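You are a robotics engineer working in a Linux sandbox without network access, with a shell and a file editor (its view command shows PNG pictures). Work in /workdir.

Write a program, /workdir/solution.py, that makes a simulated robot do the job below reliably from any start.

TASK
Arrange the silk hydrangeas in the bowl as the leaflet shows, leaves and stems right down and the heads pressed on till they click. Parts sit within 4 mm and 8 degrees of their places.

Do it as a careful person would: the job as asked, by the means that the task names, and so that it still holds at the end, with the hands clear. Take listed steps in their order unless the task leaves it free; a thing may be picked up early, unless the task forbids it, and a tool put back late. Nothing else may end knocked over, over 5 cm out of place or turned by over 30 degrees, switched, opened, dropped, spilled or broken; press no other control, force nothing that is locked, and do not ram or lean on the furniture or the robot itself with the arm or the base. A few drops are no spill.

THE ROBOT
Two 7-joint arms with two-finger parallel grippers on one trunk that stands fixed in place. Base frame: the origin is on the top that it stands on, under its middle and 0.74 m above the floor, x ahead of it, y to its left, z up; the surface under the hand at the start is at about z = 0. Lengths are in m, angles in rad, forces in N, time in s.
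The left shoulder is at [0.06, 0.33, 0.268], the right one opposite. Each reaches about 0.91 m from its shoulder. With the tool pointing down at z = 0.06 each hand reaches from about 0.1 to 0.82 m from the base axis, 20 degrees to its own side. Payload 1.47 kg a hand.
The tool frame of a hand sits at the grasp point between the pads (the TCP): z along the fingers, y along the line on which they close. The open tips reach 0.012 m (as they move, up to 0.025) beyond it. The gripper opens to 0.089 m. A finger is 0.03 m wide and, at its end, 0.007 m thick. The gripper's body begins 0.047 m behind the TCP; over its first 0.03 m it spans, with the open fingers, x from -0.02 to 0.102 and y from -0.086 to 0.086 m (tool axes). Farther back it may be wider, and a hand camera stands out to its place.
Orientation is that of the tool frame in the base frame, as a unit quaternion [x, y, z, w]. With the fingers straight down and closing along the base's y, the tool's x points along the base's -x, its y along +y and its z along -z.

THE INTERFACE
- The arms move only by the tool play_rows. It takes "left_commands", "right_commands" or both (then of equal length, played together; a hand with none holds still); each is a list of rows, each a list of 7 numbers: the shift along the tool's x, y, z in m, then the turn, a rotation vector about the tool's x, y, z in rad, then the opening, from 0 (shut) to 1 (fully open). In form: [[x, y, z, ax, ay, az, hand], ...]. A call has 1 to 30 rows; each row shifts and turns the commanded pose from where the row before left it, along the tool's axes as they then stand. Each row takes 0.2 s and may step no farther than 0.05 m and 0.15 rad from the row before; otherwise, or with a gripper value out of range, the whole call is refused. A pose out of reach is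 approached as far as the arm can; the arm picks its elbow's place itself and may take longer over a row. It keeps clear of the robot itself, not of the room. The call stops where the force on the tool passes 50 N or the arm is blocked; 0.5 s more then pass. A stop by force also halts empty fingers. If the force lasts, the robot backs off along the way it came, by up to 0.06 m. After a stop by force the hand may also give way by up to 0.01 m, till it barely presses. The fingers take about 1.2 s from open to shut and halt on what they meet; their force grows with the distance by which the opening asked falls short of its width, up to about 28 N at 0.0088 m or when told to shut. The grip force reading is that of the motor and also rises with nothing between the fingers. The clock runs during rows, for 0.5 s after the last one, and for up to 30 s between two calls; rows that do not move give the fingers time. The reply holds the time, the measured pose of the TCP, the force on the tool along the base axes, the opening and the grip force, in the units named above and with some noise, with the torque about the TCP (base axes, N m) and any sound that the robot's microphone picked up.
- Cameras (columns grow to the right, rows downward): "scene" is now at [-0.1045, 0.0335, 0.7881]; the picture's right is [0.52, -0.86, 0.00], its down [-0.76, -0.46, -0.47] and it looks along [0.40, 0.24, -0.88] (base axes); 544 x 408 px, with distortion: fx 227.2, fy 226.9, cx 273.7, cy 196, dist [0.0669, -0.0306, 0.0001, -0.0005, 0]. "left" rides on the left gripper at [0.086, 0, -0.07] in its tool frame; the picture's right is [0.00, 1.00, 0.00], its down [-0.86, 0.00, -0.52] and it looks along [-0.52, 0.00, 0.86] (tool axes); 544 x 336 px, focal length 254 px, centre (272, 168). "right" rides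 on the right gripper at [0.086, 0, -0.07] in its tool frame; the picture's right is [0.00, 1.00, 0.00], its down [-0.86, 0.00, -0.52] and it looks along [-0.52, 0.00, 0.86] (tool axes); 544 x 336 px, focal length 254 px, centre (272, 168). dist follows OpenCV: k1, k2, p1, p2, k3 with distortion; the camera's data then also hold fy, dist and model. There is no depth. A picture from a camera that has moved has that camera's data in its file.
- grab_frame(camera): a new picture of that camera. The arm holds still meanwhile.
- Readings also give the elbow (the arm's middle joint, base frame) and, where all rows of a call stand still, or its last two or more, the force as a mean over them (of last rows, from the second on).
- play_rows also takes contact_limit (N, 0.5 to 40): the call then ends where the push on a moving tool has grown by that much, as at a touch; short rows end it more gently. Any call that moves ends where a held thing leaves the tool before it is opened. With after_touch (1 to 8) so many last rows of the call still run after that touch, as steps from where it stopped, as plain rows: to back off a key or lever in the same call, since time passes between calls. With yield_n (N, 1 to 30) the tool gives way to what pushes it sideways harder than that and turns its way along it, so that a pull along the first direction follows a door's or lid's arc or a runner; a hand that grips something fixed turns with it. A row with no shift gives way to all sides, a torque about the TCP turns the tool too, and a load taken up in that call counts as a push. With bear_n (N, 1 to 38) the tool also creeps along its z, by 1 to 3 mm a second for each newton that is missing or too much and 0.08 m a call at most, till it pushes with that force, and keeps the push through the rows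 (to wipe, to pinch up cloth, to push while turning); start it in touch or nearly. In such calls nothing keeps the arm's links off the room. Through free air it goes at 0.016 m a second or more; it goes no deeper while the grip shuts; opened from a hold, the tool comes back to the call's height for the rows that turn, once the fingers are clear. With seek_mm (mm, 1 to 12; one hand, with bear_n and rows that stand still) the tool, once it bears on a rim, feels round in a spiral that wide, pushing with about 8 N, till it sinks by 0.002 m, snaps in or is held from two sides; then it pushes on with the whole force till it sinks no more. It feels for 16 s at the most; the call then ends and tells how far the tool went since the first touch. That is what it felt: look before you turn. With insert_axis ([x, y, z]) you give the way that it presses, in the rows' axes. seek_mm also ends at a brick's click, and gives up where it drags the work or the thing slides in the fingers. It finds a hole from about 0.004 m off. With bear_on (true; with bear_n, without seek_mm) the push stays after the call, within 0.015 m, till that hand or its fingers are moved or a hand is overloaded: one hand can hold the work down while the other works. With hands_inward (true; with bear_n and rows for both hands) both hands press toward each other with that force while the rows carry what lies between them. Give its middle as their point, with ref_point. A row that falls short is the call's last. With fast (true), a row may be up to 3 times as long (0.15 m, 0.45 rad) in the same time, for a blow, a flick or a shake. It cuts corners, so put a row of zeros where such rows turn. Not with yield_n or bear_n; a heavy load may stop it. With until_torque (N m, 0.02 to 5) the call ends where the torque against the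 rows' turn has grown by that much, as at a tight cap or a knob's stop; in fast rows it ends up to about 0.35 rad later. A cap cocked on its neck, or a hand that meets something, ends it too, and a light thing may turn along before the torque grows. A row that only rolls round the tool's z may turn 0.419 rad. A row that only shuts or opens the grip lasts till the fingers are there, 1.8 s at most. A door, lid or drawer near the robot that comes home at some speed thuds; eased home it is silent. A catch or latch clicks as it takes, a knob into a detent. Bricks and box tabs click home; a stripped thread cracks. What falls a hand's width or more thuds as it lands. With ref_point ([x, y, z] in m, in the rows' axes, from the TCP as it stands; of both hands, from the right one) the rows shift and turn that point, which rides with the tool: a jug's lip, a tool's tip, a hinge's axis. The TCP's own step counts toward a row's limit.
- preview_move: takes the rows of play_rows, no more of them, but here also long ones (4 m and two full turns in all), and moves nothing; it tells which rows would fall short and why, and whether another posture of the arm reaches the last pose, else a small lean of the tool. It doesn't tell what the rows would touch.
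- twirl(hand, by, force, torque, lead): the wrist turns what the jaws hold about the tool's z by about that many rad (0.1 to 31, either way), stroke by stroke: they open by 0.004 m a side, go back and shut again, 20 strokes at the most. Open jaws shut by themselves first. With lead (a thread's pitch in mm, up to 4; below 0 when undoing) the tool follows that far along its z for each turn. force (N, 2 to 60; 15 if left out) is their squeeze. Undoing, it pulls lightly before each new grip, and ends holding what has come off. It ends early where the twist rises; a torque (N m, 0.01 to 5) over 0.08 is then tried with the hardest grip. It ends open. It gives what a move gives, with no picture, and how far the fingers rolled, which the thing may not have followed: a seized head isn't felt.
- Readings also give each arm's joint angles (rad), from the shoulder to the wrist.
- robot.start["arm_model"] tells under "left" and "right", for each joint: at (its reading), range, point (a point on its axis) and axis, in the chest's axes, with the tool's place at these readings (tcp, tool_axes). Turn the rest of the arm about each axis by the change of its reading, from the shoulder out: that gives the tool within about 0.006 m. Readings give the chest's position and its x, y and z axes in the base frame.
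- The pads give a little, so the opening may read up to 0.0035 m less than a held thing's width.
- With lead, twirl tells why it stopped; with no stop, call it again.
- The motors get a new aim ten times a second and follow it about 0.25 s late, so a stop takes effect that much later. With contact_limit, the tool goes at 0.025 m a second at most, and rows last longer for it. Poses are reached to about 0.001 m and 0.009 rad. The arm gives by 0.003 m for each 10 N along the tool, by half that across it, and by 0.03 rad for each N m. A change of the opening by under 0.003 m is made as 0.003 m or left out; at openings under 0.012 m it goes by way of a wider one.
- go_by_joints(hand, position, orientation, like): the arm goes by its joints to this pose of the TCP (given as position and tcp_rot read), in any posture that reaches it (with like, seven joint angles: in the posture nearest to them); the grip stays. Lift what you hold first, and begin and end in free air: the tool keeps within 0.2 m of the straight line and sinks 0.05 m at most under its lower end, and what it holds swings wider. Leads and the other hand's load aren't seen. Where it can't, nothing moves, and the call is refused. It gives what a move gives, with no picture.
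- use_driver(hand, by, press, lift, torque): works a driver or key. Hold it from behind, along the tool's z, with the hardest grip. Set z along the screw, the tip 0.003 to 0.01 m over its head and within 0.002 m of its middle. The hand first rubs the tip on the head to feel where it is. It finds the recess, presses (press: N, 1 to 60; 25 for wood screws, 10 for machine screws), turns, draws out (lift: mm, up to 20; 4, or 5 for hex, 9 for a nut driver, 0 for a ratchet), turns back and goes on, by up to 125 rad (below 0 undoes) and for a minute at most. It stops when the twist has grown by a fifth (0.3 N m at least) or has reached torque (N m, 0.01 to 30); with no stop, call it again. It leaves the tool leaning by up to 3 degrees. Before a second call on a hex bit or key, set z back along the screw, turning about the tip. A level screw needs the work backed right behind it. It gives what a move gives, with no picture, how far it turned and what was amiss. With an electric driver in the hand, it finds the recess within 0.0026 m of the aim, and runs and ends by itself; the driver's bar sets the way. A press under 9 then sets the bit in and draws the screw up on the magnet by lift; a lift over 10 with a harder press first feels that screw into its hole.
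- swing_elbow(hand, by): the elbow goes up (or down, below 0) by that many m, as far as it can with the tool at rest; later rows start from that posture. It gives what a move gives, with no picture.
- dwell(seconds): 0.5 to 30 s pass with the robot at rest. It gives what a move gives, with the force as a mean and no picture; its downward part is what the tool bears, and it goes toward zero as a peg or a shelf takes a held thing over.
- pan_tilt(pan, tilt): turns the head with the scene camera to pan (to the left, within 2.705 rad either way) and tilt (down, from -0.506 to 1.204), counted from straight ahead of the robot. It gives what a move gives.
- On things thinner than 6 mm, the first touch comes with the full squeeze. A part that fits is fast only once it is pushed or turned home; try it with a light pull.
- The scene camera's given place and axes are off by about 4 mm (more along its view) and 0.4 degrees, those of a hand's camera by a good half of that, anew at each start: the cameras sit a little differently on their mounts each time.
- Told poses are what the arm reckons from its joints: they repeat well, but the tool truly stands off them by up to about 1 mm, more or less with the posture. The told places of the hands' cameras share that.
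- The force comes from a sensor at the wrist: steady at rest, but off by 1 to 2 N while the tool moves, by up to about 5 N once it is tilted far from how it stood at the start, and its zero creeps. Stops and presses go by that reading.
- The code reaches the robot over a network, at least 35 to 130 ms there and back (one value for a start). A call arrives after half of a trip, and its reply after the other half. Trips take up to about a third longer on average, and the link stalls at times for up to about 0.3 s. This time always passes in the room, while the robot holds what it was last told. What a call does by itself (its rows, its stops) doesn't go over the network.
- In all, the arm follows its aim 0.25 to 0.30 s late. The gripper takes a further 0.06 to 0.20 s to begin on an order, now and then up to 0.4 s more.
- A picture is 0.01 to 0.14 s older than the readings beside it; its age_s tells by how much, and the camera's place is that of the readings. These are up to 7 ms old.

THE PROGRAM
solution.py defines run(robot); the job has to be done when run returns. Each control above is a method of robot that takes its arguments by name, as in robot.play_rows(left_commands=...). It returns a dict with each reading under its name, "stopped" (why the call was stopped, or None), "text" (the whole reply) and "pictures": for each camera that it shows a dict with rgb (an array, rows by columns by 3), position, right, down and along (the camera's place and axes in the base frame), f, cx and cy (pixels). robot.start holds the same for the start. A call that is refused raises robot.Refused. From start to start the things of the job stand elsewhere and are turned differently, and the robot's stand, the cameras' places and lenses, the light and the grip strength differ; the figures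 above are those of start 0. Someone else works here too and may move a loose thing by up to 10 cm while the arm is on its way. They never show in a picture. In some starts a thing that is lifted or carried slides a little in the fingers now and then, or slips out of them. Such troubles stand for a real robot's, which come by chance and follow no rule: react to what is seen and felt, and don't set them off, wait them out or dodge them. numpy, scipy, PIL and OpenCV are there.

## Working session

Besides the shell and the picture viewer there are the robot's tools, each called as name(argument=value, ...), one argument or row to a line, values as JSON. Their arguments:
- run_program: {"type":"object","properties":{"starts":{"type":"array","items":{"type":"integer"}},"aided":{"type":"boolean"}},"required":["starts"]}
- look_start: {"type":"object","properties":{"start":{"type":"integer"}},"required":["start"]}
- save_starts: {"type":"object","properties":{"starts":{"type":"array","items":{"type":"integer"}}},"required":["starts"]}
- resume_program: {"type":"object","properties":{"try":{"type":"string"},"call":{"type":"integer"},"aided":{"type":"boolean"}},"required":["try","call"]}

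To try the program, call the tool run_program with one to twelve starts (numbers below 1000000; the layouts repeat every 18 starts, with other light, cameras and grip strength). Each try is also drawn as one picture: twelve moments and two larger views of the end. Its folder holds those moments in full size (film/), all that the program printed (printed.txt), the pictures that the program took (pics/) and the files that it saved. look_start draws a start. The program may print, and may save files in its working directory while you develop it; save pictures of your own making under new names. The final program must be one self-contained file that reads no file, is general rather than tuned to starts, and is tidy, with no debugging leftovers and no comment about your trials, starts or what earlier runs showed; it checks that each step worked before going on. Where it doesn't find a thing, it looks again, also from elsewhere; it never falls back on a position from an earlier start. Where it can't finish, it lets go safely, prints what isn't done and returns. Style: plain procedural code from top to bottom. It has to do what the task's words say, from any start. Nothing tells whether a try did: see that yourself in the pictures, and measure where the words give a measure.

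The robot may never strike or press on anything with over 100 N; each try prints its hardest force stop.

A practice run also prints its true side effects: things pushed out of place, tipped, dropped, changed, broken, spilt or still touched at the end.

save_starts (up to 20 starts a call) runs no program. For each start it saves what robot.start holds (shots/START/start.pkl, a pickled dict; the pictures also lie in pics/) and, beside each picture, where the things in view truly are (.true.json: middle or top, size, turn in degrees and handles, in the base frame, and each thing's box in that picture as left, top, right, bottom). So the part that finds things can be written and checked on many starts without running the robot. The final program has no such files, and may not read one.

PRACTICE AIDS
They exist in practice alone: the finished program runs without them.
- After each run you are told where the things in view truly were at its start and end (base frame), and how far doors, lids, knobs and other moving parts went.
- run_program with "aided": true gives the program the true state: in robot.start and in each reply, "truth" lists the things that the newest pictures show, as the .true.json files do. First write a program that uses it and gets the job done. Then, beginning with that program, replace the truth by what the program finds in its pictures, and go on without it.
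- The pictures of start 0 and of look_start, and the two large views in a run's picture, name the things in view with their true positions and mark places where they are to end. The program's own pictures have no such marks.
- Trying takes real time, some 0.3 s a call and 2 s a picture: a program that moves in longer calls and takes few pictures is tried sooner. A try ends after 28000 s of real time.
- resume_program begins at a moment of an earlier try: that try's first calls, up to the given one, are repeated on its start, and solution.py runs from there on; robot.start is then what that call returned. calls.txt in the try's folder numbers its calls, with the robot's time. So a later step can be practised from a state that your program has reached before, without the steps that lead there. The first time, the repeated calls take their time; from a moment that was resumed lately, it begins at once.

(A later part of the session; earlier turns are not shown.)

```bash
cd /workdir; cat src/h_handling.py
```

```text
# ---------------------------------------------------------------- handling one part

def square_up(part):
    """Spin a round part's frame about its axis until x points ahead or, where it lies, up."""
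    if part.shape.kind != 'leaf':
        way = (0, 0, 1) if 45 < lean(part.pose) < 135 else (1, 0, 0)
        part.pose = part.pose @ turn('z', heading(part.pose[:3, :3].T @ way))


def pick_pose(part, grasp, skew):
    """The tool's pose for a grasp; with a skew, the closing fingers turn the part into line."""
    return part.pose @ grasp.hold @ grasp.pinch @ turn('x', skew) @ inverse(grasp.pinch)


def choose_goal(seat, grasp, hold):
    """How best to seat a part that the left hand holds so: the part's pose in the seat and a cost, or None."""
    points, options = obstacles(), []
    for spin in (0,) if seat.shape is LEAF else range(0, 360, 15):
        goal = table.bowl @ seat.place @ turn('z', spin)
        pose = goal @ hold
        room = clearance(pose, grasp.opening, points)
        if room > 1 * MM and lean(pose, (0, 0, -1)) < 26:
            options.append((max(0, 8 - room / MM) / 4 + angle_between(pose[:3, 0], (1, 0, 0)) / 180, goal))
    for cost, goal in sorted(options, key=lambda option: option[0]):
        angles = solve_arm('left', goal @ hold)
        if angles is not None:
            return Record(pose=goal, cost=cost + 8 * max(0, angles[3] - 3))
    return None


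def failures_at(hand, pose):
    """How often this hand has failed to take a part at about this pose."""
    return sum(used == hand and near(pose, tried, 25 * MM, 30) for used, tried in table.failed_picks)


def pick_options(part):
    """The ways to take a loose part from more or less above, each with a first idea of its cost."""
    square_up(part)
    urgency = 12 if from_bowl(surface(part)) < 0.15 else 0  # a part at the bowl goes first, before it is shut in
    for grasp, skew in product(grasps_for(part), (0, -10, 10, -20, 20, -35, 35) if part.shape is LEAF else (0,)):
        pose = pick_pose(part, grasp, skew)
        tilt = lean(pose, (0, 0, -1))
        if tilt > 60:
            continue
        cost = (grasp.cost + abs(skew) / 15 + 3 * (abs(skew) > 20)
                + angle_between(pose[:3, 0], (1, 0, 0)) / 180 - pose[1, 3] / 4)
        for hand, detour in [('left', 0)] if grasp.final else [('right', 2.5), ('left', 6)]:
            awkward = tilt / (20 if SIDE[hand] * pose[1, 3] > -0.05 else 13)
            failures = failures_at(hand, pose)
            yield Record(hand=hand, part=part, grasp=grasp, skew=skew, failures=failures,
                         cost=cost + detour + awkward + 5 * failures - urgency)


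def choose_pick(seat, parts):
    """The easiest way to pick up one of these loose parts for this seat, or None."""
    shape, best, least = seat.shape, None, np.inf
    around = {id(part): (surface(part), obstacles(but=part)) for part in parts}
    options = [option for part in parts for option in pick_options(part)]
    for option in sorted(options, key=lambda option: option.cost):
        if option.cost >= least:
            break
        hand, grasp, (body, points) = option.hand, option.grasp, around[id(option.part)]
        pose = pick_pose(option.part, grasp, option.skew)
        way = [pose @ shift(z=-back) for back in (0, 0.03, 0.06, 0.1, 0.15)]
        height = hand_points(pose, grasp.opening)[:, 2].min() - max(0, body[:, 2].min())
        if height < -2 * MM or clearance(pose, grasp.width, points) < -2 * MM:
            continue
        rack_room = min(clearance(pose, gape, table.racks) for gape in (grasp.width, grasp.opening))
        cost = option.cost + max(0, 25 - height / MM) / 15 + 2 * max(0, 2 - rack_room / MM)
        if cost >= least or clearance(pose, grasp.opening, body) < -1 * MM:
            continue
        room = min(clearance(stop, grasp.opening, points) for stop in way)
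        cost += max(0, 6 - room / MM) / 3
        if cost >= least or room < -2 * MM or hand == 'right' and not leaves_room(shape, grasp):
            continue
        if grasp.final and shape is LEAF:
            goal = choose_goal(seat, grasp, grasp.hold)
            cost += goal.cost if goal else 8
        if (cost < least and not any(at_leaflet(table.bowl, hand_points(stop, grasp.opening)).any() for stop in way)
                and all(solve_arm(hand, stop) is not None for stop in (pose, raised(hand, way[-1])))):
            best, least, option.tight = option, cost, min(room, rack_room) < 6 * MM
    return best


def way_out(part, pose):
    """The first leg for a hand at pose that takes a part out from under the bowl and its leaves, before the lift."""
    body, points = surface(part), np.vstack([obstacles(), table.racks])
    things = cKDTree(points)

    def cost(leg):
        steps = [leg * share for share in (0.2, 0.4, 0.6, 0.8)]
        steps += [leg + (0, 0, rise) for rise in np.arange(0, 0.1, 0.008)]
        brushes = sum(things.query(body + step, distance_upper_bound=3.5 * MM)[0].min() < 1 for step in steps)
        knocks = sum(clearance(frame(step) @ pose, part.grasp.width, points) < 1 * MM for step in steps[1::2])
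        return brushes + 4 * knocks + np.linalg.norm(leg[:2]) / 0.03

    legs = [-back * pose[:3, 2] for back in (0.03, 0.06, 0.1)]
    return min(legs + [np.r_[way * length, 4 * MM] for length in (0.025, 0.05, 0.08) for way in circle(12)], key=cost)


def forget(part, place):
    table.loose = [other for other in table.loose if other is not part]
    table.lost_at.append(place)


def close_on(hand, grasp):
    """Shut the fingers. Returns whether they hold something of the grasp's width."""
    set_opening(hand, 0)
    return -4 * MM < width(hand) - grasp.width < 3.5 * MM


def pick_up(option):
    hand, part, grasp, shape = option.hand, option.part, option.grasp, option.part.shape
    place = apply(part.pose, shape.middle)
    rig.opening[hand] = grasp.opening
    target = pick_pose(part, grasp, option.skew)
    try:
        travel(hand, target @ shift(z=-0.15))
    except Trouble:
        table.failed_picks.append((hand, target))
        raise
    view = look(hand)
    seen, support = refit(shape, part.pose, [view], 3, 3)
    if support < 0.25 or np.linalg.norm(apply(seen, shape.middle) - place) > 4 * MM:
        forget(part, place)
        raise Trouble(f'the {shape.name} is no longer where it was')
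    part.pose = refit(shape, part.pose, part.views + [view], 3, 3)[0]
    square_up(part)
    target = pick_pose(part, grasp, option.skew)
    if play(hand, [target @ shift(z=-0.09 if option.tight else -0.035)]) and not play(hand, [target], contact_limit=5):
        play(hand, [tool(hand) @ shift(z=-1 * MM)])
    short = gap(tool(hand), target)[0]
    if not (short < grasp.spare + 1 * MM and close_on(hand, grasp)):
        table.failed_picks.append((hand, target))
        forget(part, place)
        release(hand, grasp.opening, 120)
        raise Trouble(f'the {shape.name} was not gripped')
    table.loose = [other for other in table.loose if other is not part]
    rig.load[hand], part.grasp, part.hold = part, grasp, grasp.hold @ shift(z=-short if short > 2 * MM else 0)
    lift(hand, part)


def lift(hand, part):
    """Take up a part that has been gripped. A head that stands free comes in from the table's edge as it rises."""
    body, start = surface(part), rig.aim[hand]
    if from_bowl(body) < 0.17 and body[:, 2].min() < table.bowl[2, 3] - 0.02:
        play(hand, [frame(way_out(part, start)) @ start], contact_limit=6)
        play(hand, [raised(hand, rig.aim[hand])], step=0.015)
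    elif part.shape.kind == 'head' and cKDTree(obstacles()).query(body)[0].min() > 15 * MM:
        inward = unit((table.bowl - start)[:3, 3] * (1, 1, 0)) * np.clip(from_bowl(body) - 0.23, 0, 0.12)
        draw_back(hand, (8, 18), inward)
    else:
        draw_back(hand, (8, 18, 32))


def draw_back(hand, steps, drift=(0, 0, 0)):
    """Back away along the fingers, by these distances in mm, and rise, going sideways by drift on the way up."""
    path = [rig.aim[hand] @ shift(z=-back * MM) for back in steps]
    play(hand, path + [frame(drift) @ raised(hand, path[-1])])


def release(hand, opening, back=50):
    rig.load[hand] = None
    set_opening(hand, opening)
    draw_back(hand, (15, back))


def side_view(hand):
    """The other hand's view of this one, corrected by where it shows the nearer finger."""
    view, pose, edges = look(OTHER[hand]), rig.lens[hand].offset @ tool(hand), finger_edges(width(hand))
    nearer = edges[edges[:, 0, 1] * apply(inverse(pose), camera(view)[:3, 3])[1] > 0]
    seen, support = fit([('dark', nearer)], pose, [view], (1.5, 0.1, 1.5, 0.1, 0.3, 0.1), reaches=(4, 2, 2))
    if support > 0.3:
        view.tool = pose @ inverse(seen) @ view.tool
    return view


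def fit_hold(hand, views, pivots=range(-70, 71, 10)):
    """The tool's pose in the frame of the part that it holds, which may have slid or pivoted; and the support.

    For a head that is the support of its socket, which alone tells how it is turned, in all views but one."""
    part, pose = rig.load[hand], rig.lens[hand].offset @ tool(hand)
    pieces, pinch, expected = part.shape.pieces, pose @ part.grasp.pinch, pose @ inverse(part.hold)
    if part.shape.kind == 'head':
        ball = fit(pieces[:1], expected, views, (2, 0.4, 3, 0.1, 0.1, 0.1), pinch)[0]
        for guess, angle in ((ball, 2), (ball, 8), (turn_to_socket(ball, views), 8)):
            seen = fit(pieces, guess, views, [2, 0.4, 3] + [angle] * 3, pinch, (8, 4, 2, 2))[0]
            support = sorted(fit(pieces[1:], seen, [view], [1.5] * 6, reaches=(2, 2))[1] for view in views)[1]
            if support > 0.35:
                break
        return inverse(seen if support > 0.35 else ball) @ pose, support
    guesses = [pinch @ turn('y', pivot) @ inverse(pinch) @ expected for pivot in pivots]
    fits = [fit(pieces, guess, views, (3, 0.4, 3, 1.5, 5, 1.5), pinch, (10, 6, 3, 2, 2)) for guess in guesses]
    seen, support = max(fits, key=lambda result: result[1] - min(gap(expected, result[0])[1] / 200, 0.08))
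    return inverse(seen) @ pose, support


def inspect(hand, pose, sides):
    """Hold the part near that pose of the tool and measure, from so many sides, how it sits in the fingers.

    The other hand looks along the line on which they close, so that a pivot shows. Returns the hand's own view."""
    part, other = rig.load[hand], OTHER[hand]
    spot = np.r_[(pose @ inverse(part.hold))[:2, 3], SAFE_HEIGHT - 0.035]
    closing = (SIDE[hand] * heading(pose[:3, 1]) - 17) % 180 + 17
    turned = frame(spot) @ turn('z', SIDE[hand] * (np.clip(closing, 70, 145) - closing)) @ frame(-spot) @ pose
    travel(hand, pose if solve_arm(hand, turned) is None else turned)
    open_wide(other)
    views = []
    for bearing in (90, 125, 70) if closing < 110 else (125, 90, 70):
        with suppress(Blocked):
            travel(other, kept_clear(viewpoint(spot, 0.23, bearing * SIDE[hand], 10), [tool(hand)], 0), room=0)
            views.append(side_view(hand))
        if len(views) >= sides or views and bearing == 70:
            own = look(hand)
            hold, support = fit_hold(hand, views + [own])
            if support > 0.35 or part.shape.kind == 'head' and not part.grasp.final:
                part.hold = hold
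                return own
    if width(hand) < 3 * MM:
        lose(hand)
    set_down(hand)
    raise Trouble(f'the {part.shape.name} in the {hand} hand could not be made out')


def set_down(hand):
    """Lower what the hand holds onto the place from which it was taken, else beside the racks, else where it is."""
    part, upright = rig.load[hand], turn('z', 180) @ DOWN
    for pose in (part.pose @ part.hold, frame(apply(part.pose, part.shape.middle)) @ upright,
                 table.bowl @ shift(0.17, -0.27, -0.03) @ upright):
        if lean(pose, (0, 0, -1)) < 30 and solve_arm(hand, pose) is not None:
            with suppress(Blocked):
                travel(hand, raised(hand, pose))
                break
    else:
        pose = shift(z=-tool(hand)[2, 3]) @ tool(hand)
    play(hand, [shift(z=-5 * MM) @ pose], contact_limit=4)
    release(hand, part.grasp.opening + 10 * MM)
    table.lost_at.append(pose[:3, 3])


def make_room(part):
    """Carry a close neighbour of a loose part to a free spot on the board. Returns whether there was one to take."""
    body = cKDTree(surface(part))
    gaps = [(body.query(surface(other))[0].min(), other) for other in table.loose if other is not part]
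    for distance, other in sorted(gaps, key=lambda each: each[0]):
        seat = next(seat for seat in table.seats if seat.shape is other.shape)
        option = distance < 15 * MM and choose_pick(seat, [other])
        if option:
            pick_up(option)
            things, points = cKDTree(np.vstack([obstacles(), table.racks])), surface(other)
            foot = np.r_[points[:, :2].mean(0), points[:, 2].min()]
            spots = apply(table.bowl, [(0.16, side * y, -0.06) for side in (1, -1) for y in (0.14, 0.2, 0.26, 0.32)])
            spot = max(spots, key=lambda spot: min(things.query(spot)[0], 0.07) - np.linalg.norm(spot - foot) / 20)
            other.pose = frame(spot - foot) @ other.pose
            set_down(option.hand)
            return True
    return False


def fetch(seat):
    """Pick up a loose part for this seat. One that cannot be taken is looked at anew; in the end it is given room."""
    option = choose_pick(seat, loose(seat.shape))
    part, stuck = (option.part, option.failures > 1) if option else (loose(seat.shape)[0], seat.attempts > 2)
    if stuck and make_room(part) or not option:
        forget(part, apply(part.pose, part.shape.middle))
        raise Trouble(f'the {part.shape.name} is hard to get at')
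    pick_up(option)


def hand_over(giver, seat):
    """Pass the part to the other hand: to the left one in a final grasp, to the right one so as to allow that."""
    part, taker = rig.load[giver], OTHER[giver]
    options = [(hands_apart(part.hold, part.grasp.opening, grasp.hold, grasp.opening), grasp)
               for grasp in GRASPS[part.shape.name] if grasp.final == (taker == 'left')]
    for room, grasp in sorted(options, key=lambda option: option[1].cost - min(option[0] / MM, 15) / 4):
        place = None
        if room > 4 * MM and (choose_goal(seat, grasp, grasp.hold) if grasp.final else leaves_room(part.shape, grasp)):
            place = meeting_place({giver: part.hold, taker: grasp.hold}, taker, failures_at)
        if place is not None:
            break
    else:
        set_down(giver)
        raise Trouble(f'the {part.shape.name} cannot be passed on as it is held')
    rig.opening[taker] = grasp.opening
    travel(taker, ASIDE[taker] @ place @ grasp.hold, room=0.3)
    travel(giver, place @ part.hold, room=0)
    play(taker, [place @ grasp.hold @ shift(z=-0.08)])
    planned = part.hold
    part.hold, support = fit_hold(giver, [look(taker), look(giver)])
    target = tool(giver) @ inverse(part.hold) @ grasp.hold
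    if support < 0.35 and part.shape.kind != 'head' or not near(planned, part.hold, 12 * MM, 12):
        raise Trouble(f'the {part.shape.name} shifted in the {giver} hand')
    arrived = play(taker, [target @ shift(z=-0.035)]) and play(taker, [target], contact_limit=5)
    if not (arrived and close_on(taker, grasp)):
        table.failed_picks.append((taker, target))
        release(taker, grasp.opening)
        raise Trouble(f'the {taker} hand missed the {part.shape.name}')
    release(giver, part.grasp.opening + 4 * MM)
    rig.load[taker], part.grasp, part.hold = part, grasp, grasp.hold


def line_up(target):
    """Bring the left hand exactly over target, at the height where it is."""
    for _ in range(3):
        above = shift(z=tool('left')[2, 3] - target[2, 3]) @ target
        if gap(tool('left'), above)[0] < 0.6 * MM:
            break
        rig.aim['left'] = tool('left')
        play('left', [above])


def sink(target, force, slant=0):
    """Lower the left hand until it meets that force. Returns how far above target it stands and whether it clicked.

    A push bends the arm outward; a slant toward the shoulder makes up for that."""
    depth = tool('left')[2, 3] - target[2, 3] + (4 + 0.4 * force) * MM
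    inward = unit((rig.model['left']['point'][0] - target[:3, 3]) * (1, 1, 0))
    deep = frame(slant * depth * inward) @ shift(z=-(4 + 0.4 * force) * MM) @ target
    play('left', [deep], step=4 * MM, contact_limit=force)
    clicked = 'snap' in rig.reply['text']
    if not rig.reply['stopped']:
        rig.aim['left'] = deep
        play('left', [tool('left')], step=0.02)
    return tool('left')[2, 3] - target[2, 3], clicked


def ease_in(target):
    """Lower a leaf or stem, the hand giving way to the sides of its hole. Returns how far above target it ends."""
    sink(target, 5)
    down = (-tool('left')[2, :3]).tolist()
    take_reply(rig.robot.play_rows(left_commands=[[0] * 7] * 15, bear_n=8, yield_n=1, insert_axis=down))
    rig.aim['left'] = shift(z=-2 * MM) @ tool('left')
    return tool('left')[2, 3] - target[2, 3]


def press_on(seat, target):
    """Press a head until it clicks; if it jams, let it right itself and grip it anew. Returns as ease_in does."""
    high, seat.clicked = sink(target, 7)
    for force in (22, 30, 30):
        if seat.clicked or not -4 * MM < high < 8 * MM:
            break
        line_up(target)
        seat.clicked = sink(target, force, 0.35)[1]
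        if force > 22 and not seat.clicked:
            set_opening('left', rig.load['left'].grasp.opening)
            play('left', [shift(z=2 * MM) @ target])
            set_opening('left', 0)
    line_up(target)
    return high


def put_in(seat, goal, view):
    """Seat the part that the left hand holds above it. A doubtful look calls that off, but not twice running."""
    part, wary, seat.called_off = rig.load['left'], not seat.called_off, True
    target = goal @ part.hold
    hover = shift(z=seat.depth + 7 * MM) @ target
    if wary and not bowl_in_place(view):
        check_bowl()
        raise Trouble('the bowl had moved')
    way = [between(tool('left'), raised('left', hover), share) for share in (0, 0.33, 0.67, 1)]
    way += [between(way[-1], target, share) for share in (0.33, 0.67, 1)]
    play('right', [kept_clear(rig.aim['right'], way, part.grasp.opening)])
    travel('left', shift(z=5 * MM) @ hover, room=0)
    if wary and seat.shape.kind != 'head':
        hold, support = fit_hold('left', [side_view('left'), look('left')], pivots=[0])
        if support > 0.45 and not near(inverse(hold), inverse(part.hold), 1.8 * MM, 3):
            raise Trouble(f'the {part.shape.name} shifted in the fingers')
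    seat.called_off = False
    play('left', [hover])
    line_up(target)
    high = press_on(seat, target) if seat.shape.kind == 'head' else ease_in(target)
    if not (seat.clicked if seat.shape.kind == 'head' else -3.5 * MM < high < 2.5 * MM):
        play('left', [shift(z=rise * MM) @ rig.aim['left'] for rise in (8, 18, 35)])
        if seat.shape.kind == 'head' and high < -4 * MM:
            stem = next(other for other in table.seats if np.allclose(other.place[:2, 3], seat.place[:2, 3]))
            check_seat(stem, [look('right'), look('left')])
        check_bowl()
        raise Trouble(f'the {part.shape.name} stopped {high / MM:.0f} mm above its seat')
    release('left', part.grasp.opening)
    seat.filled = True
    check_seat(seat, [look('right'), look('left')])


def nudge_upright(seat):
    """Shut the fingers on a seated head along the way it leans, which pushes it back over its hole, and let go."""
    grasp, place = GRASPS[seat.shape.name][0], frame((table.bowl @ seat.place)[:3, 3])
    target = place @ turn('z', heading(seat.drift) % 180 + 90) @ grasp.hold
    rig.opening['left'] = grasp.opening + 6 * MM
    travel('left', shift(z=0.04) @ target)
    line_up(target)
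    if play('left', [target], contact_limit=4):
        line_up(target)
        close_on('left', grasp)
    release('left', grasp.opening + 6 * MM)
```

```bash
cd /workdir; cat src/g_table.py src/i_job.py src/f_grasps.py
```

```text
# ---------------------------------------------------------------- what is where

BOWL_BEARINGS = {'left': (295, 200, 100), 'right': (250, 160, 70)}
LEAST_SUPPORT = {'leaf': 0.5, 'stem': 0.2, 'head': 0.35}  # of a seated part in plain view

table = Record()  # the bowl's pose, its seats, the racks, the loose parts, and where picks failed or parts were lost


def leaflet_stages():
    """The seats in the leaflet's order: what goes there, its pose in the bowl, and how deep it goes in."""
    def seats(shape, places, height, depth):
        return [Record(shape=shape, place=place @ shift(z=height * MM), depth=depth * MM, filled=False,
                       clicked=False, called_off=False, drift=np.zeros(2), attempts=0) for place in places]

    centre, far, far_left, near_left, nearest, near_right, far_right = HOLES
    return [seats(LEAF, [SLOTS[index] for index in (2, 3, 1, 4, 0, 5)], -20, 20),
            seats(LONG_STEM, [centre], -27.5, 27.5) + seats(SHORT_STEM, HOLES[1:], -27.5, 27.5),
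            seats(WHITE_HEAD, [nearest, far_left, far_right], 29.5, 12)
            + seats(BLUE_HEAD, [far, near_left, near_right], 29.5, 12) + seats(PINK_HEAD, [centre], 65.5, 12)]


def seated_parts():
    return [Record(shape=seat.shape, pose=table.bowl @ seat.place) for seat in table.seats if seat.filled]


def from_bowl(points):
    """How near these points come to the bowl's axis."""
    return np.hypot(*(np.reshape(points, (-1, 3)) - table.bowl[:3, 3])[:, :2].T).min()


def holder():
    return next((hand for hand in OTHER if rig.load[hand]), None)


def obstacles(but=None):
    """Points on the bowl, on the feet of the arms and on all parts that stand somewhere."""
    feet = [ring(36, 58, z) + rig.model[hand]['point'][0] for hand in OTHER for z in range(0, 200, 12)]
    parts = [surface(part) for part in table.loose + seated_parts() if part is not but]
    return np.vstack([apply(table.bowl, BOWL_POINTS)] + feet + parts)


def look_round(hand, centre, distance, bearings):
    """Pictures of centre from several sides; the bearings count from the way that the arm points."""
    open_wide(hand)
    azimuth = heading(centre - np.array(rig.model[hand]['point'][0]))
    poses = [raised(hand, viewpoint(centre, distance, azimuth + bearing, 58)) for bearing in bearings]
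    stops = [(solve_arm(hand, pose), pose) for pose in poses]
    stops = sorted(((angles[6], pose) for angles, pose in stops if angles is not None), key=lambda stop: stop[0],
                   reverse=rig.reply[hand + '_joint angles'][6] > 0)
    views = []
    for _, pose in stops:
        with suppress(Blocked):
            travel(hand, pose, room=0.26 if hand == 'left' else 0.36)
            views.append(look(hand))
    return views


def find_bowl():
    """Find the empty bowl and use it to learn how the hands' cameras sit."""
    for hand, y in (('left', 0.3), ('right', 0.0), ('left', 0.55), ('right', -0.3)):
        bowl, match = find_foam(look_round(hand, np.array([0.35, y, 0.05]), 0.36, [295]))
        if match < 0.5:
            continue
        left, right = (look_round(each, bowl[:3, 3], 0.23, BOWL_BEARINGS[each]) for each in ('left', 'right'))
        bowl, match = find_foam(right + left)
        if match < 0.6 or len(right) < 2 or len(left) < 2:
            continue
        balance_colours(right[0], bowl)
        balance_colours(left[0], bowl)
        table.bowl, support = calibrate(right + left, turn_to_holes(right + left, bowl))
        if support > 0.6:
            return
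    raise GiveUp('the bowl was not found')


def fit_bowl(guess, views, slack, reaches):
    """Fit the bowl, with all that it holds, as it stands on the table."""
    pieces = [('green', np.vstack([HOLE_EDGES, FOAM_EDGES]))]
    for seat in table.seats:
        if seat.filled and seat.shape.kind != 'stem':
            colour, edges = seat.shape.pieces[0]
            pieces.append((colour, moved(seat.place, edges)))
    return fit(pieces, guess, views, (slack, slack, 0.1, 0.1, 0.1, slack), reaches=reaches)


def likely_bowl(views):
    """The pose, round the last known one, at which the views best show the colours of the bowl and of what it holds."""
    probes = [('green', ring(24, 77, 0), 2), ('dark', np.array([place[:3, 3] for place in SLOTS + HOLES]), 2)]
    probes += [(seat.shape.pieces[0][0], apply(seat.place, seat.shape.core[:21:2]), 1)
               for seat in table.seats if seat.filled and seat.shape.kind != 'stem']
    offsets = np.c_[np.indices((51, 51)).reshape(2, -1).T - 25, np.zeros(51 * 51)] * 5 * MM
    poses = [table.bowl @ turn('z', angle) for angle in range(-28, 29, 4)]
    scores = np.zeros((len(poses), len(offsets)))
    for (index, pose), view, (colour, points, weight) in product(enumerate(poses), views, probes):
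        colours = colours_at(view, project(view, offsets[:, None] + apply(pose, points)))
        scores[index] += weight * np.nan_to_num(likeness(view, colour, colours)).mean(1)
    index, offset = np.unravel_index(np.argmax(scores), scores.shape)
    return frame(offsets[offset]) @ poses[index]


def bowl_in_place(view):
    seen, support = fit_bowl(table.bowl, [view], 1.5, (4, 2))
    return support > 0.35 - 0.009 * len(seated_parts()) and near(seen, table.bowl, 3 * MM, 2)


def sits_in(seat, pose):
    """Whether a part at this pose is in its seat. A head that has clicked on may lean a little with its stem."""
    goal, mouth = table.bowl @ seat.place, (0, 0, max(seat.depth, 0.02))
    angle = gap(goal, pose)[1] if seat.shape is LEAF else lean(pose)
    return np.linalg.norm(apply(pose, mouth) - apply(goal, mouth)) < (6.5 if seat.clicked else 4) * MM and angle < 7.5


def check_seat(seat, views, in_view=1.0):
    """Take a seat as filled only if the views show its part sitting right; one that has gone is searched for there."""
    colour, edges = seat.shape.pieces[0]
    goal, buried = table.bowl @ seat.place, 0 if seat.shape.kind == 'head' else seat.depth
    pose, support = fit([(colour, edges[edges[:, 0, 2] > buried])], goal, views,
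                        [1.5] * 3 + [3 if buried else 0.1] * 3, goal @ shift(z=buried))
    least = in_view * LEAST_SUPPORT[seat.shape.kind]
    filled_now = support > (least if seat.filled else max(least, 0.34)) and sits_in(seat, pose)
    if seat.filled and not filled_now:
        table.lost_at.append(goal[:3, 3])
    seat.filled, seat.drift = filled_now, (pose - goal)[:2, 3]
    table.loose = [part for part in table.loose
                   if not (filled_now and part.shape is seat.shape and near(part.pose, pose, 8 * MM, 180))]


def check_bowl():
    """Look at the bowl from all sides, follow it if it has moved, and check the parts in it."""
    hand = 'right' if holder() == 'left' else 'left'
    views = look_round(hand, table.bowl[:3, 3], 0.27, BOWL_BEARINGS[hand])
    if len(views) < 2:
        raise Trouble('the bowl cannot be looked at')
    seen, support = max((fit_bowl(guess, views, 5, (10, 6, 3, 2)) for guess in (table.bowl, likely_bowl(views))),
                        key=lambda result: result[1])
    if support < 0.18:
        raise Trouble('the bowl is not to be seen')
    by_holes, support = fit([('green', HOLE_EDGES)], seen, views, (2, 2, 0.1, 0.1, 0.1, 2), reaches=(3, 2, 2, 2))
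    seen, doubt = by_holes if support > 0.3 else seen, 1 if hand == 'left' else 2
    if not near(seen, table.bowl, doubt * MM, doubt * 0.6):
        table.bowl = seen
    crowded = any(part.shape.kind == 'head' for part in seated_parts())
    for seat in table.seats:
        if {'leaf': True, 'stem': not crowded, 'head': seat.filled}[seat.shape.kind]:
            check_seat(seat, views, 0.5 if crowded else 1)


def still_there(part, views):
    seen, support = refit(part.shape, part.pose, views, 2, 2)
    return support > 0.3 and near(seen, part.pose, 3 * MM, 4)


def survey(centre):
    """Look at a stretch of the table from all sides and list the loose parts that lie there."""
    hand = 'right' if centre[1] < 0.15 else 'left'
    views = look_round(hand, np.r_[centre[:2], 0.04], 0.31, (45, 135, 225, 315))
    if len(views) < 2:
        return
    racks = np.vstack([table.racks, find_racks(views, table.bowl, centre)])
    table.racks = racks[np.unique(np.floor(racks / (4 * MM)), axis=0, return_index=True)[1]]
    table.loose = [part for part in table.loose if still_there(part, views)
                   or abs(apply(part.pose, part.shape.middle) - centre)[:2].max() > SURVEY_RADIUS - 0.04]
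    for shape in (LEAF, LONG_STEM, SHORT_STEM, PINK_HEAD, BLUE_HEAD, WHITE_HEAD):
        empty = [seat for seat in table.seats if seat.shape is shape and not seat.filled]
        missing = len(empty) - len(loose(shape))
        for part in find_parts(views, shape, missing, table.loose + seated_parts(), table.bowl, centre):
            seat = next((seat for seat in empty
                         if sits_in(seat, part.pose) and (seat.clicked or shape.kind != 'head')), None)
            if seat:
                seat.filled = True
            else:
                table.loose.append(part)
    for part in table.loose:
        middle = apply(part.pose, part.shape.middle)
        if part.shape.kind == 'head' and middle[2] > table.bowl[2, 3] - 0.03:  # it stands on a peg
            table.racks = np.vstack([table.racks] + [middle + ring(4, 2.5, z) for z in (-12, -20, -28)])


def loose(shape):
    return [part for part in table.loose if part.shape is shape]


def search(seat):
    """Survey the places where parts were lost, then the likeliest others, until a part for this seat is known."""
    while table.lost_at:
        place = table.lost_at[-1]
        if from_bowl(place) < 0.12:
            check_bowl()
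        table.lost_at = [other for other in table.lost_at if np.linalg.norm((other - place)[:2]) > 0.1]
        survey(place)
    offsets = [(0.06, -0.32), (0.04, 0.3), (0.03, 0), (0.15, -0.4), (-0.08, -0.3),
               (0.15, 0.1), (-0.08, 0.4), (0.15, 0.45), (0.05, -0.6)]
    if seat.shape.kind == 'head':
        offsets[:2] = offsets[1::-1]
    while not seat.filled and not loose(seat.shape):
        if not offsets:
            raise GiveUp(f'no loose {seat.shape.name} was found')
        survey(table.bowl[:3, 3] + (*offsets.pop(0), 0))


# ---------------------------------------------------------------- the job

def work_on(seat):
    """One attempt to fill a seat, going on from wherever the last one ended."""
    if holder() and rig.load[holder()].shape is not seat.shape:
        set_down(holder())
    if not holder():
        search(seat)
        if seat.filled:
            return
        fetch(seat)
    hand, sides = holder(), 1 if seat.attempts == 1 else 2
    part = rig.load[hand]
    goal = hand == 'left' and part.grasp.final and choose_goal(seat, part.grasp, part.hold)
    if goal:
        view = inspect(hand, shift(z=SAFE_HEIGHT - goal.pose[2, 3]) @ goal.pose @ part.hold, sides)
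        goal = choose_goal(seat, part.grasp, part.hold)
    else:
        inspect(hand, shift(0.36, 0.1 * SIDE[hand], SAFE_HEIGHT + 0.04) @ turn('z', 205) @ DOWN, sides)
    if goal:
        put_in(seat, goal.pose, view)
    else:
        hand_over(hand, seat)


def fill(seats):
    """Work on the first empty one of these seats until a look round the bowl shows them all filled."""
    for _ in range(20 * len(seats)):
        seat = next((seat for seat in seats if not seat.filled), None)
        try:
            if seat is None:
                check_bowl()
                if all(seat.filled for seat in seats):
                    return
                continue
            seat.attempts += 1
            if seat.attempts > 16:
                break
            if seat.attempts % 5 == 0:
                check_bowl()
            work_on(seat)
        except Trouble as trouble:
            print(f'Trying again: {trouble}.')
    raise GiveUp('there were too many failed attempts')


def straighten(seat):
    """The centre head stands so high that the play of its stem can take it out of place: see that it is upright."""
    for _ in range(4):
        if np.linalg.norm(seat.drift) < 2 * MM:
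            break
        print(f'Straightening the {seat.shape.name}.')
        with suppress(Trouble):
            nudge_upright(seat)
        fill(table.seats)
    seat.filled = np.linalg.norm(seat.drift) < 4 * MM


def withdraw():
    """Put down what is still held and take both hands well clear."""
    if holder():
        set_down(holder())
    for hand in OTHER:
        play(hand, [raised(hand, rig.aim[hand])])
        make_way(hand, table.bowl, 0.3)


def run(robot):
    """Find the bowl, fill its seats stage by stage, take the hands clear and say how things stand."""
    connect(robot)
    stages = leaflet_stages()
    table.seats = sum(stages, [])
    table.bowl, table.racks = np.eye(4), np.zeros((0, 3))
    table.loose, table.lost_at, table.failed_picks = [], [], []
    try:
        find_bowl()
        for count in range(len(stages)):
            fill(sum(stages[:count + 1], []))
        straighten(table.seats[-1])
    except (Trouble, GiveUp, robot.Refused) as reason:
        print(f'Giving up: {reason}.')
    try:
        withdraw()
    except (Trouble, robot.Refused) as reason:
        print(f'Could not withdraw: {reason}.')
    undone = [seat.shape.name for seat in table.seats if not seat.filled]
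    print('Not in place: ' + ', '.join(undone) + '.' if undone else 'The arrangement is complete.')


# ---------------------------------------------------------------- ways to hold a part

EDGEWISE = frame(rotation=[[0, 0, -1], [-1, 0, 0], [0, 1, 0]])  # comes from +x and closes along z
SIDEWAYS = turn('y', -90)  # comes from +x and closes along y
ASIDE = {hand: shift(y=0.12 * side) for hand, side in SIDE.items()}  # where a hand waits to take a part over


def grasp(place, beyond, width, opening, final=False, cost=0, spare=4, aside=0):
    """A pinch at place (part frame, tool axes), so far aside on the pads, with the fingertips going beyond it; in mm.

    hold is the tool's pose in the part's frame; a final grasp is one with which the part can be put in.
    It still holds if the fingers stop short by what it has to spare."""
    pinch = shift(aside * MM, 0, tip_reach(width * MM) - beyond * MM)
    return Record(hold=place @ inverse(pinch), pinch=pinch, width=width * MM, opening=opening * MM,
                  final=final, cost=cost, spare=spare * MM)


def clearance(pose, opening, points):
    """The least distance from a hand to these points; below zero if one lies inside it."""
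    boxes, local = hand_boxes(opening), apply(inverse(pose), points)
    local = local[np.hypot(local[:, 0], local[:, 1]) < 0.14, None]
    outside = np.maximum(boxes[:, 0] - local, local - boxes[:, 1])
    return np.min(np.linalg.norm(np.maximum(outside, 0), axis=-1) + np.minimum(outside.max(-1), 0), initial=0.05)


def feasible(shape, grasps):
    """Those of the grasps in which the hand meets the part only where it pinches it."""
    points = surface(Record(shape=shape, pose=np.eye(4)))
    return [each for each in grasps
            if all(clearance(each.hold, gape, points) > 0 for gape in (each.width + 2 * MM, each.opening))]


def leaf_grasps():
    grasps = [grasp(shift(-4 * MM, 0, 34 * MM) @ turn('y', pivot) @ DOWN, 6, 11, 27, True, abs(pivot) / 20, spare=7)
              for pivot in (0, -10, 10, -20)]
    for along, bearings, outward, beyond, spare, cost in (
            (0.42, (90, -90, 65, -65), 12, 8, 14, 0), (0.62, (70, -70, 40, -40), 18, 12, 10, 0.2),
            (0.7, (0,), 0, 14, 10, 0.3), (0.42, (90, -90), 22, 5, 4, 1), (0.6, (70, -70), 19, 5, 4, 1)):
        middle = frame(blade_points(along, 0.4) * (1, 0, 1)) @ turn('y', 33 * along - 6)
        grasps += [grasp(middle @ turn('z', bearing) @ shift(x=outward * MM) @ EDGEWISE @ turn('z', roll),
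                         beyond, 2, 22, cost=cost, spare=spare) for bearing in bearings for roll in (0, 180)]
    return grasps + feasible(LEAF, [
        grasp(shift(z=z * MM) @ turn('z', roll) @ turn('y', pitch), 5, width, width + 14,
              cost=0.5 + z / 16 + abs(pitch) / 120 + abs(aside) / 18, aside=aside)
        for z, pitches in ((7, range(-120, 121, 20)), (22, (80, -80, 110, -110, 140, -140)), (37, range(80, 281, 20)))
        for pitch in pitches for roll, width in ((0, 11), (90, 4), (180, 11), (270, 4)) for aside in (0, -10, 10)])


def stem_grasps(stem):
    length = stem.length / MM
    grasps = [grasp(shift(z=(length - 13.5) * MM) @ turn('z', spin) @ DOWN, 15.5, 12, 27, True)
              for spin in range(0, 360, 30)]
    grasps += [grasp(shift(z=z * MM) @ turn('z', spin) @ SIDEWAYS @ turn('z', roll), 2.5, width, 26,
                     cost=spin % 180 / 200)
               for z, width in ((13, 7), (length - 12, 12)) for spin in range(0, 360, 45) for roll in (0, 180)]
    grasps += [grasp(shift(z=10 * MM) @ turn('z', roll), 10, 7, 26) for roll in range(0, 360, 90)]
    return grasps + feasible(stem, [
        grasp(shift(z=z * MM) @ SIDEWAYS @ turn('z', roll) @ turn('y', pitch), 2.5, width, width + 10,
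              cost=1, aside=aside)
        for z, width in [(z, 7) for z in np.arange(5, length - 20, 10)] + [(length - 13.5, 12)] for roll in (0, 180)
        for pitch, aside in ((0, -9), (0, 9), (25, -11), (-25, 11), (50, -11))])


def head_grasps():
    centre = shift(z=25 * MM)
    grasps = [grasp(centre @ turn('z', spin) @ DOWN, 5, 52, 66, True, spare=11) for spin in range(0, 360, 15)]
    return grasps + [grasp(centre @ turn('z', spin) @ turn('y', tilt) @ DOWN @ turn('z', roll), 5, 52, 70)
                     for spin in range(0, 360, 45) for tilt in (90, 135) for roll in range(0, 360, 90)]


GRASPS = {LEAF.name: leaf_grasps()}
GRASPS.update({stem.name: stem_grasps(stem) for stem in (LONG_STEM, SHORT_STEM)})
GRASPS.update({head.name: head_grasps() for head in (WHITE_HEAD, BLUE_HEAD, PINK_HEAD)})


def grasps_for(part):
    """The grasps for a loose part. A head can also be taken from above however it lies, but not by its socket."""
    if part.shape.kind != 'head':
        return GRASPS[part.shape.name]
    middle = inverse(part.pose) @ frame(apply(part.pose, part.shape.middle))
    places = [middle @ DOWN @ turn('z', roll) @ turn('x', sideways) @ turn('y', pitch) for roll in range(0, 360, 15)
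              for sideways, pitch in ((0, 0), (0, 25), (0, -25), (0, 50), (0, -50), (25, 0), (-25, 0))]
    return [each for each in GRASPS[part.shape.name] if each.final] + [
        grasp(place, 5, 52, 64, spare=11) for place in places if abs(place[2, 1]) < 0.7]


def hand_points(pose, opening):
    shares = np.indices((3, 3, 4)).reshape(3, -1).T / (2, 2, 3)
    return apply(pose, np.vstack([low + shares * (high - low) for low, high in hand_boxes(opening)]))


def hands_apart(a, a_opening, b, b_opening):
    return min(clearance(a, a_opening, hand_points(b, b_opening)), clearance(b, b_opening, hand_points(a, a_opening)))


def kept_clear(pose, others, opening):
    """That pose of an open hand, drawn back until it is clear of the other hand at all these poses."""
    while min(hands_apart(pose, FULL_OPENING, other, opening) for other in others) < 20 * MM:
        pose = pose @ shift(z=-10 * MM)
    return pose


def leaves_room(shape, grasp):
    """Whether the other hand can take a final grasp beside this one."""
    return any(hands_apart(grasp.hold, grasp.opening, other.hold, other.opening) > 8 * MM
               for other in GRASPS[shape.name] if other.final)


def within_easy_reach(hand, pose):
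    angles = solve_arm(hand, pose) if lean(pose) > 75 else None
    return angles is not None and abs(angles[6]) < 2.8


def meeting_place(holds, taker, failed):
    """A pose for a part, in the air, at which both hands can reach their holds on it; None if there is none."""
    left, right = holds['left'][:3, 2], holds['right'][:3, 2]
    across = unit(right - left)
    up = unit(np.cross(across, np.cross(across, left + right + 0.01 * holds['left'][:3, 0])))
    middle = (holds['left'][:3, 3] + holds['right'][:3, 3]) / 2
    level = frame(rotation=[np.cross(across, up), across, up]) @ frame(-middle)
    for swing in (0, 30, -30, 60, -60, 90, -90, 135, -135, 180):
        for yaw in (0, 25, -25):
            pose = shift(0.38, 0, 0.2) @ turn('z', yaw) @ turn('y', swing) @ level
            for hand in OTHER:
                pose = raised(hand, pose @ holds[hand]) @ inverse(holds[hand])
            stops = [(hand, pose @ hold @ shift(z=-back)) for hand, hold in holds.items() for back in (0, 0.08)]
            stops.append((taker, ASIDE[taker] @ pose @ holds[taker]))
            if not failed(taker, pose @ holds[taker]) and all(within_easy_reach(*stop) for stop in stops):
                return pose
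    return None
```

```bash
cd /workdir; awk '$1>=880 && $1<=1095' runs/028_start20/out.txt | cut -c1-240 | head -120
```

```text
 882.3    refit pick_up v194 1 0.70 [ 0.2  1.1 -0.4  0.  -0.  -0. ] no truth
 882.3    refit pick_up v194 5 0.83 [-0.   0.5 -0.2 -0.   0.  -0. ] no truth
 887.6    close left True 52.6 27.3 [-0.5  1.   0.3]
 887.6 DROP blue head 4 6 [242.  583.5  64.9]
 891.2 PRINT Trying again: the blue head slipped out of the left hand.
 891.2 survey [249.8 540.9 231.2] view 195 cpu 57
 903.1    found blue head [252.  542.7  35.7] 0 no truth
 903.1 PICK blue head ('left', 15, 0, [252.0, 543.0, 36.0], 'tilt 0')
 908.4    refit pick_up v199 1 0.61 [-0.7 -0.7  0.3  0.  -0.  -0. ] no truth
 908.4    refit pick_up v199 5 0.74 [-0.1 -0.1  0.2  0.   0.  -0. ] no truth
 915.7    close left True 51.1 27.2 [-0.5  0.5  0.1]
 924.5    hold inspect v202 3 0.00 [-0.1 -0.  -0.2  0.  -0.  -0. ] no truth
 932.9   play travel right False {} [-21.   -0.1 -18.1  -0.    0.2   0.2] [-0.4 -0.5 -0.3] ['right hand out of reach, approached as far as the arm can: row 1 (row 1: the arm would meet the other arm; short by 0.027 m and 0.0 rad)']
 932.9   REFUSED go_by_joints it found no way there; nothing moved
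 932.9   swing right False [-7.6 -0.1 -6.3 -0.   0.2  0.2] ['right hand out of reach, approached as far as the arm can: row 1 (row 1: the arm would meet the other arm; short by 0.027 m and 0.0 rad)']
 937.1   play travel right False {} [-136.6   96.3   16.8    1.1  -49.1   -0.2] [ 0.  -0.6 -0.5] ['right hand out of reach, approached as far as the arm can: row 10 (row 10: joint 2, 7 at its end (1 is at the shoulder); short by 0.035 m an'
 939.7   play travel right False {} [ -9.9  -2.1 -12.1   0.1   0.2   0.1] [ 0.1 -0.8  0. ] ['right hand out of reach, approached as far as the arm can: row 10 (row 10: the arm would meet the other arm; short by 0.016 m and 0.0 rad)']
 939.7   REFUSED go_by_joints it found no way there; nothing moved
 939.7   swing right False [ 3.6 -2.1 -0.3  0.1  0.2  0.1] ['right hand out of reach, approached as far as the arm can: row 10 (row 10: the arm would meet the other arm; short by 0.016 m and 0.0 rad)']
 939.7    hold inspect v203 3 0.00 [-0.3 -0.2 -0.4  0.  -0.   0. ] no truth
 939.7 SET_DOWN left
 949.6   play set_down left False {'contact_limit': 4} [ 0.8  0.2 -5.2  0.3  0.1 -0. ] [-0.3 -0.1  1. ] []
 953.1 PRINT Trying again: the blue head in the left hand could not be made out.
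 953.1 survey [251.8 542.6  53. ] view 204 cpu 59
 954.3   REFUSED go_by_joints it found no way there; nothing moved
 954.3   swing left False [-77.1   0.4  20.1   1.    0.9 137.9] []
 954.3   REFUSED go_by_joints it found no way there; nothing moved
 954.3   swing left False [-77.1   0.4  20.1   1.    0.9 137.9] []
 969.1    found blue head [251.  543.2  35.2] 0 no truth
 969.1 PICK blue head ('left', 15, 0, [251.0, 543.0, 35.0], 'tilt 0')
 974.2    refit pick_up v208 1 0.61 [-0.8 -0.6  0.2  0.  -0.   0. ] no truth
 974.2    refit pick_up v208 5 0.75 [-0.1 -0.1  0.1  0.   0.  -0. ] no truth
 981.2    close left True 50.8 27.0 [-0.3  0.6  0.4]
 993.3    hold inspect v211 3 0.00 [-0.3 -0.2  0.4 -0.  -0.   0. ] no truth
1001.7   play travel right False {} [-19.8  -0.1 -16.7  -0.1   0.1  -0. ] [ 0.  -0.3 -0.5] ['right hand out of reach, approached as far as the arm can: row 1 (row 1: the arm would meet the other arm; short by 0.026 m and 0.0 rad)']
1001.7   REFUSED go_by_joints it found no way there; nothing moved
1001.7   swing right False [-6.3 -0.1 -4.9 -0.1  0.1 -0. ] ['right hand out of reach, approached as far as the arm can: row 1 (row 1: the arm would meet the other arm; short by 0.026 m and 0.0 rad)']
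1006.0   play travel right False {} [-135.3   95.3   16.1    1.2  -49.3    0.6] [ 0.1 -0.7 -0.3] ['right hand out of reach, approached as far as the arm can: row 10 (row 10: joint 2, 7 at its end (1 is at the shoulder); short by 0.035 m an'
1008.6   play travel right False {} [-11.5  -1.8 -12.4  -0.1   0.    0.1] [-0.4 -1.  -0.3] ['right hand out of reach, approached as far as the arm can: row 10 (row 10: the arm would meet the other arm; short by 0.017 m and 0.0 rad)']
1008.6   REFUSED go_by_joints it found no way there; nothing moved
1008.6   swing right False [ 1.9 -1.8 -0.6 -0.1  0.   0.1] ['right hand out of reach, approached as far as the arm can: row 10 (row 10: the arm would meet the other arm; short by 0.017 m and 0.0 rad)']
1008.6    hold inspect v212 3 0.00 [-0.4 -0.2  0.4 -0.  -0.   0. ] no truth
1008.6 SET_DOWN left
1018.6   play set_down left False {'contact_limit': 4} [-1.5 -1.  -5.5 -0.  -0.  -0. ] [-0.6  0.3  1.6] []
1021.6 PRINT Trying again: the blue head in the left hand could not be made out.
1021.6 survey [250.9 543.2  52.4] view 213 cpu 60
1022.8   REFUSED go_by_joints it found no way there; nothing moved
1022.8   swing left False [-76.5  -0.3  19.5   1.1   0.4 138.1] []
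1022.8   REFUSED go_by_joints it found no way there; nothing moved
1022.8   swing left False [-76.5  -0.3  19.5   1.1   0.4 138.1] []
1037.4    found blue head [248.4 544.6  35.3] 0 no truth
1037.4 PICK blue head ('left', 9, 0, [248.0, 545.0, 35.0], 'tilt 0')
1040.1    refit pick_up v217 1 0.82 [-0.6 -0.4 -0.6 -0.   0.  -0. ] no truth
1040.1    refit pick_up v217 5 0.77 [-0.2 -0.1 -0.1  0.   0.  -0. ] no truth
1045.4    close left True 51.1 26.9 [ 0.   0.8 -0.2]
1059.7    hold inspect v220 3 0.23 [ 0.3 -0.2 -1.2  0.  -0.  -0. ] no truth
1068.1    hold inspect v222 4 0.23 [ 0.3 -0.3 -0.9  0.  -0.  -0. ] no truth
1068.1 SET_DOWN left
1068.1   REFUSED go_by_joints it found no way there; nothing moved
1068.1   swing left False [158.  131.3 -11.2   0.2   0.1 -75.2] []
1068.1   REFUSED go_by_joints it found no way there; nothing moved
1068.1   swing left False [158.  131.3 -11.2   0.2   0.1 -75.2] []
1082.5   play set_down left False {'contact_limit': 4} [-0.3 -0.2 -4.2  0.  -0.3 -0.1] [-0.7  0.2  1.3] []
1085.3 PRINT Trying again: the blue head in the left hand could not be made out.
```

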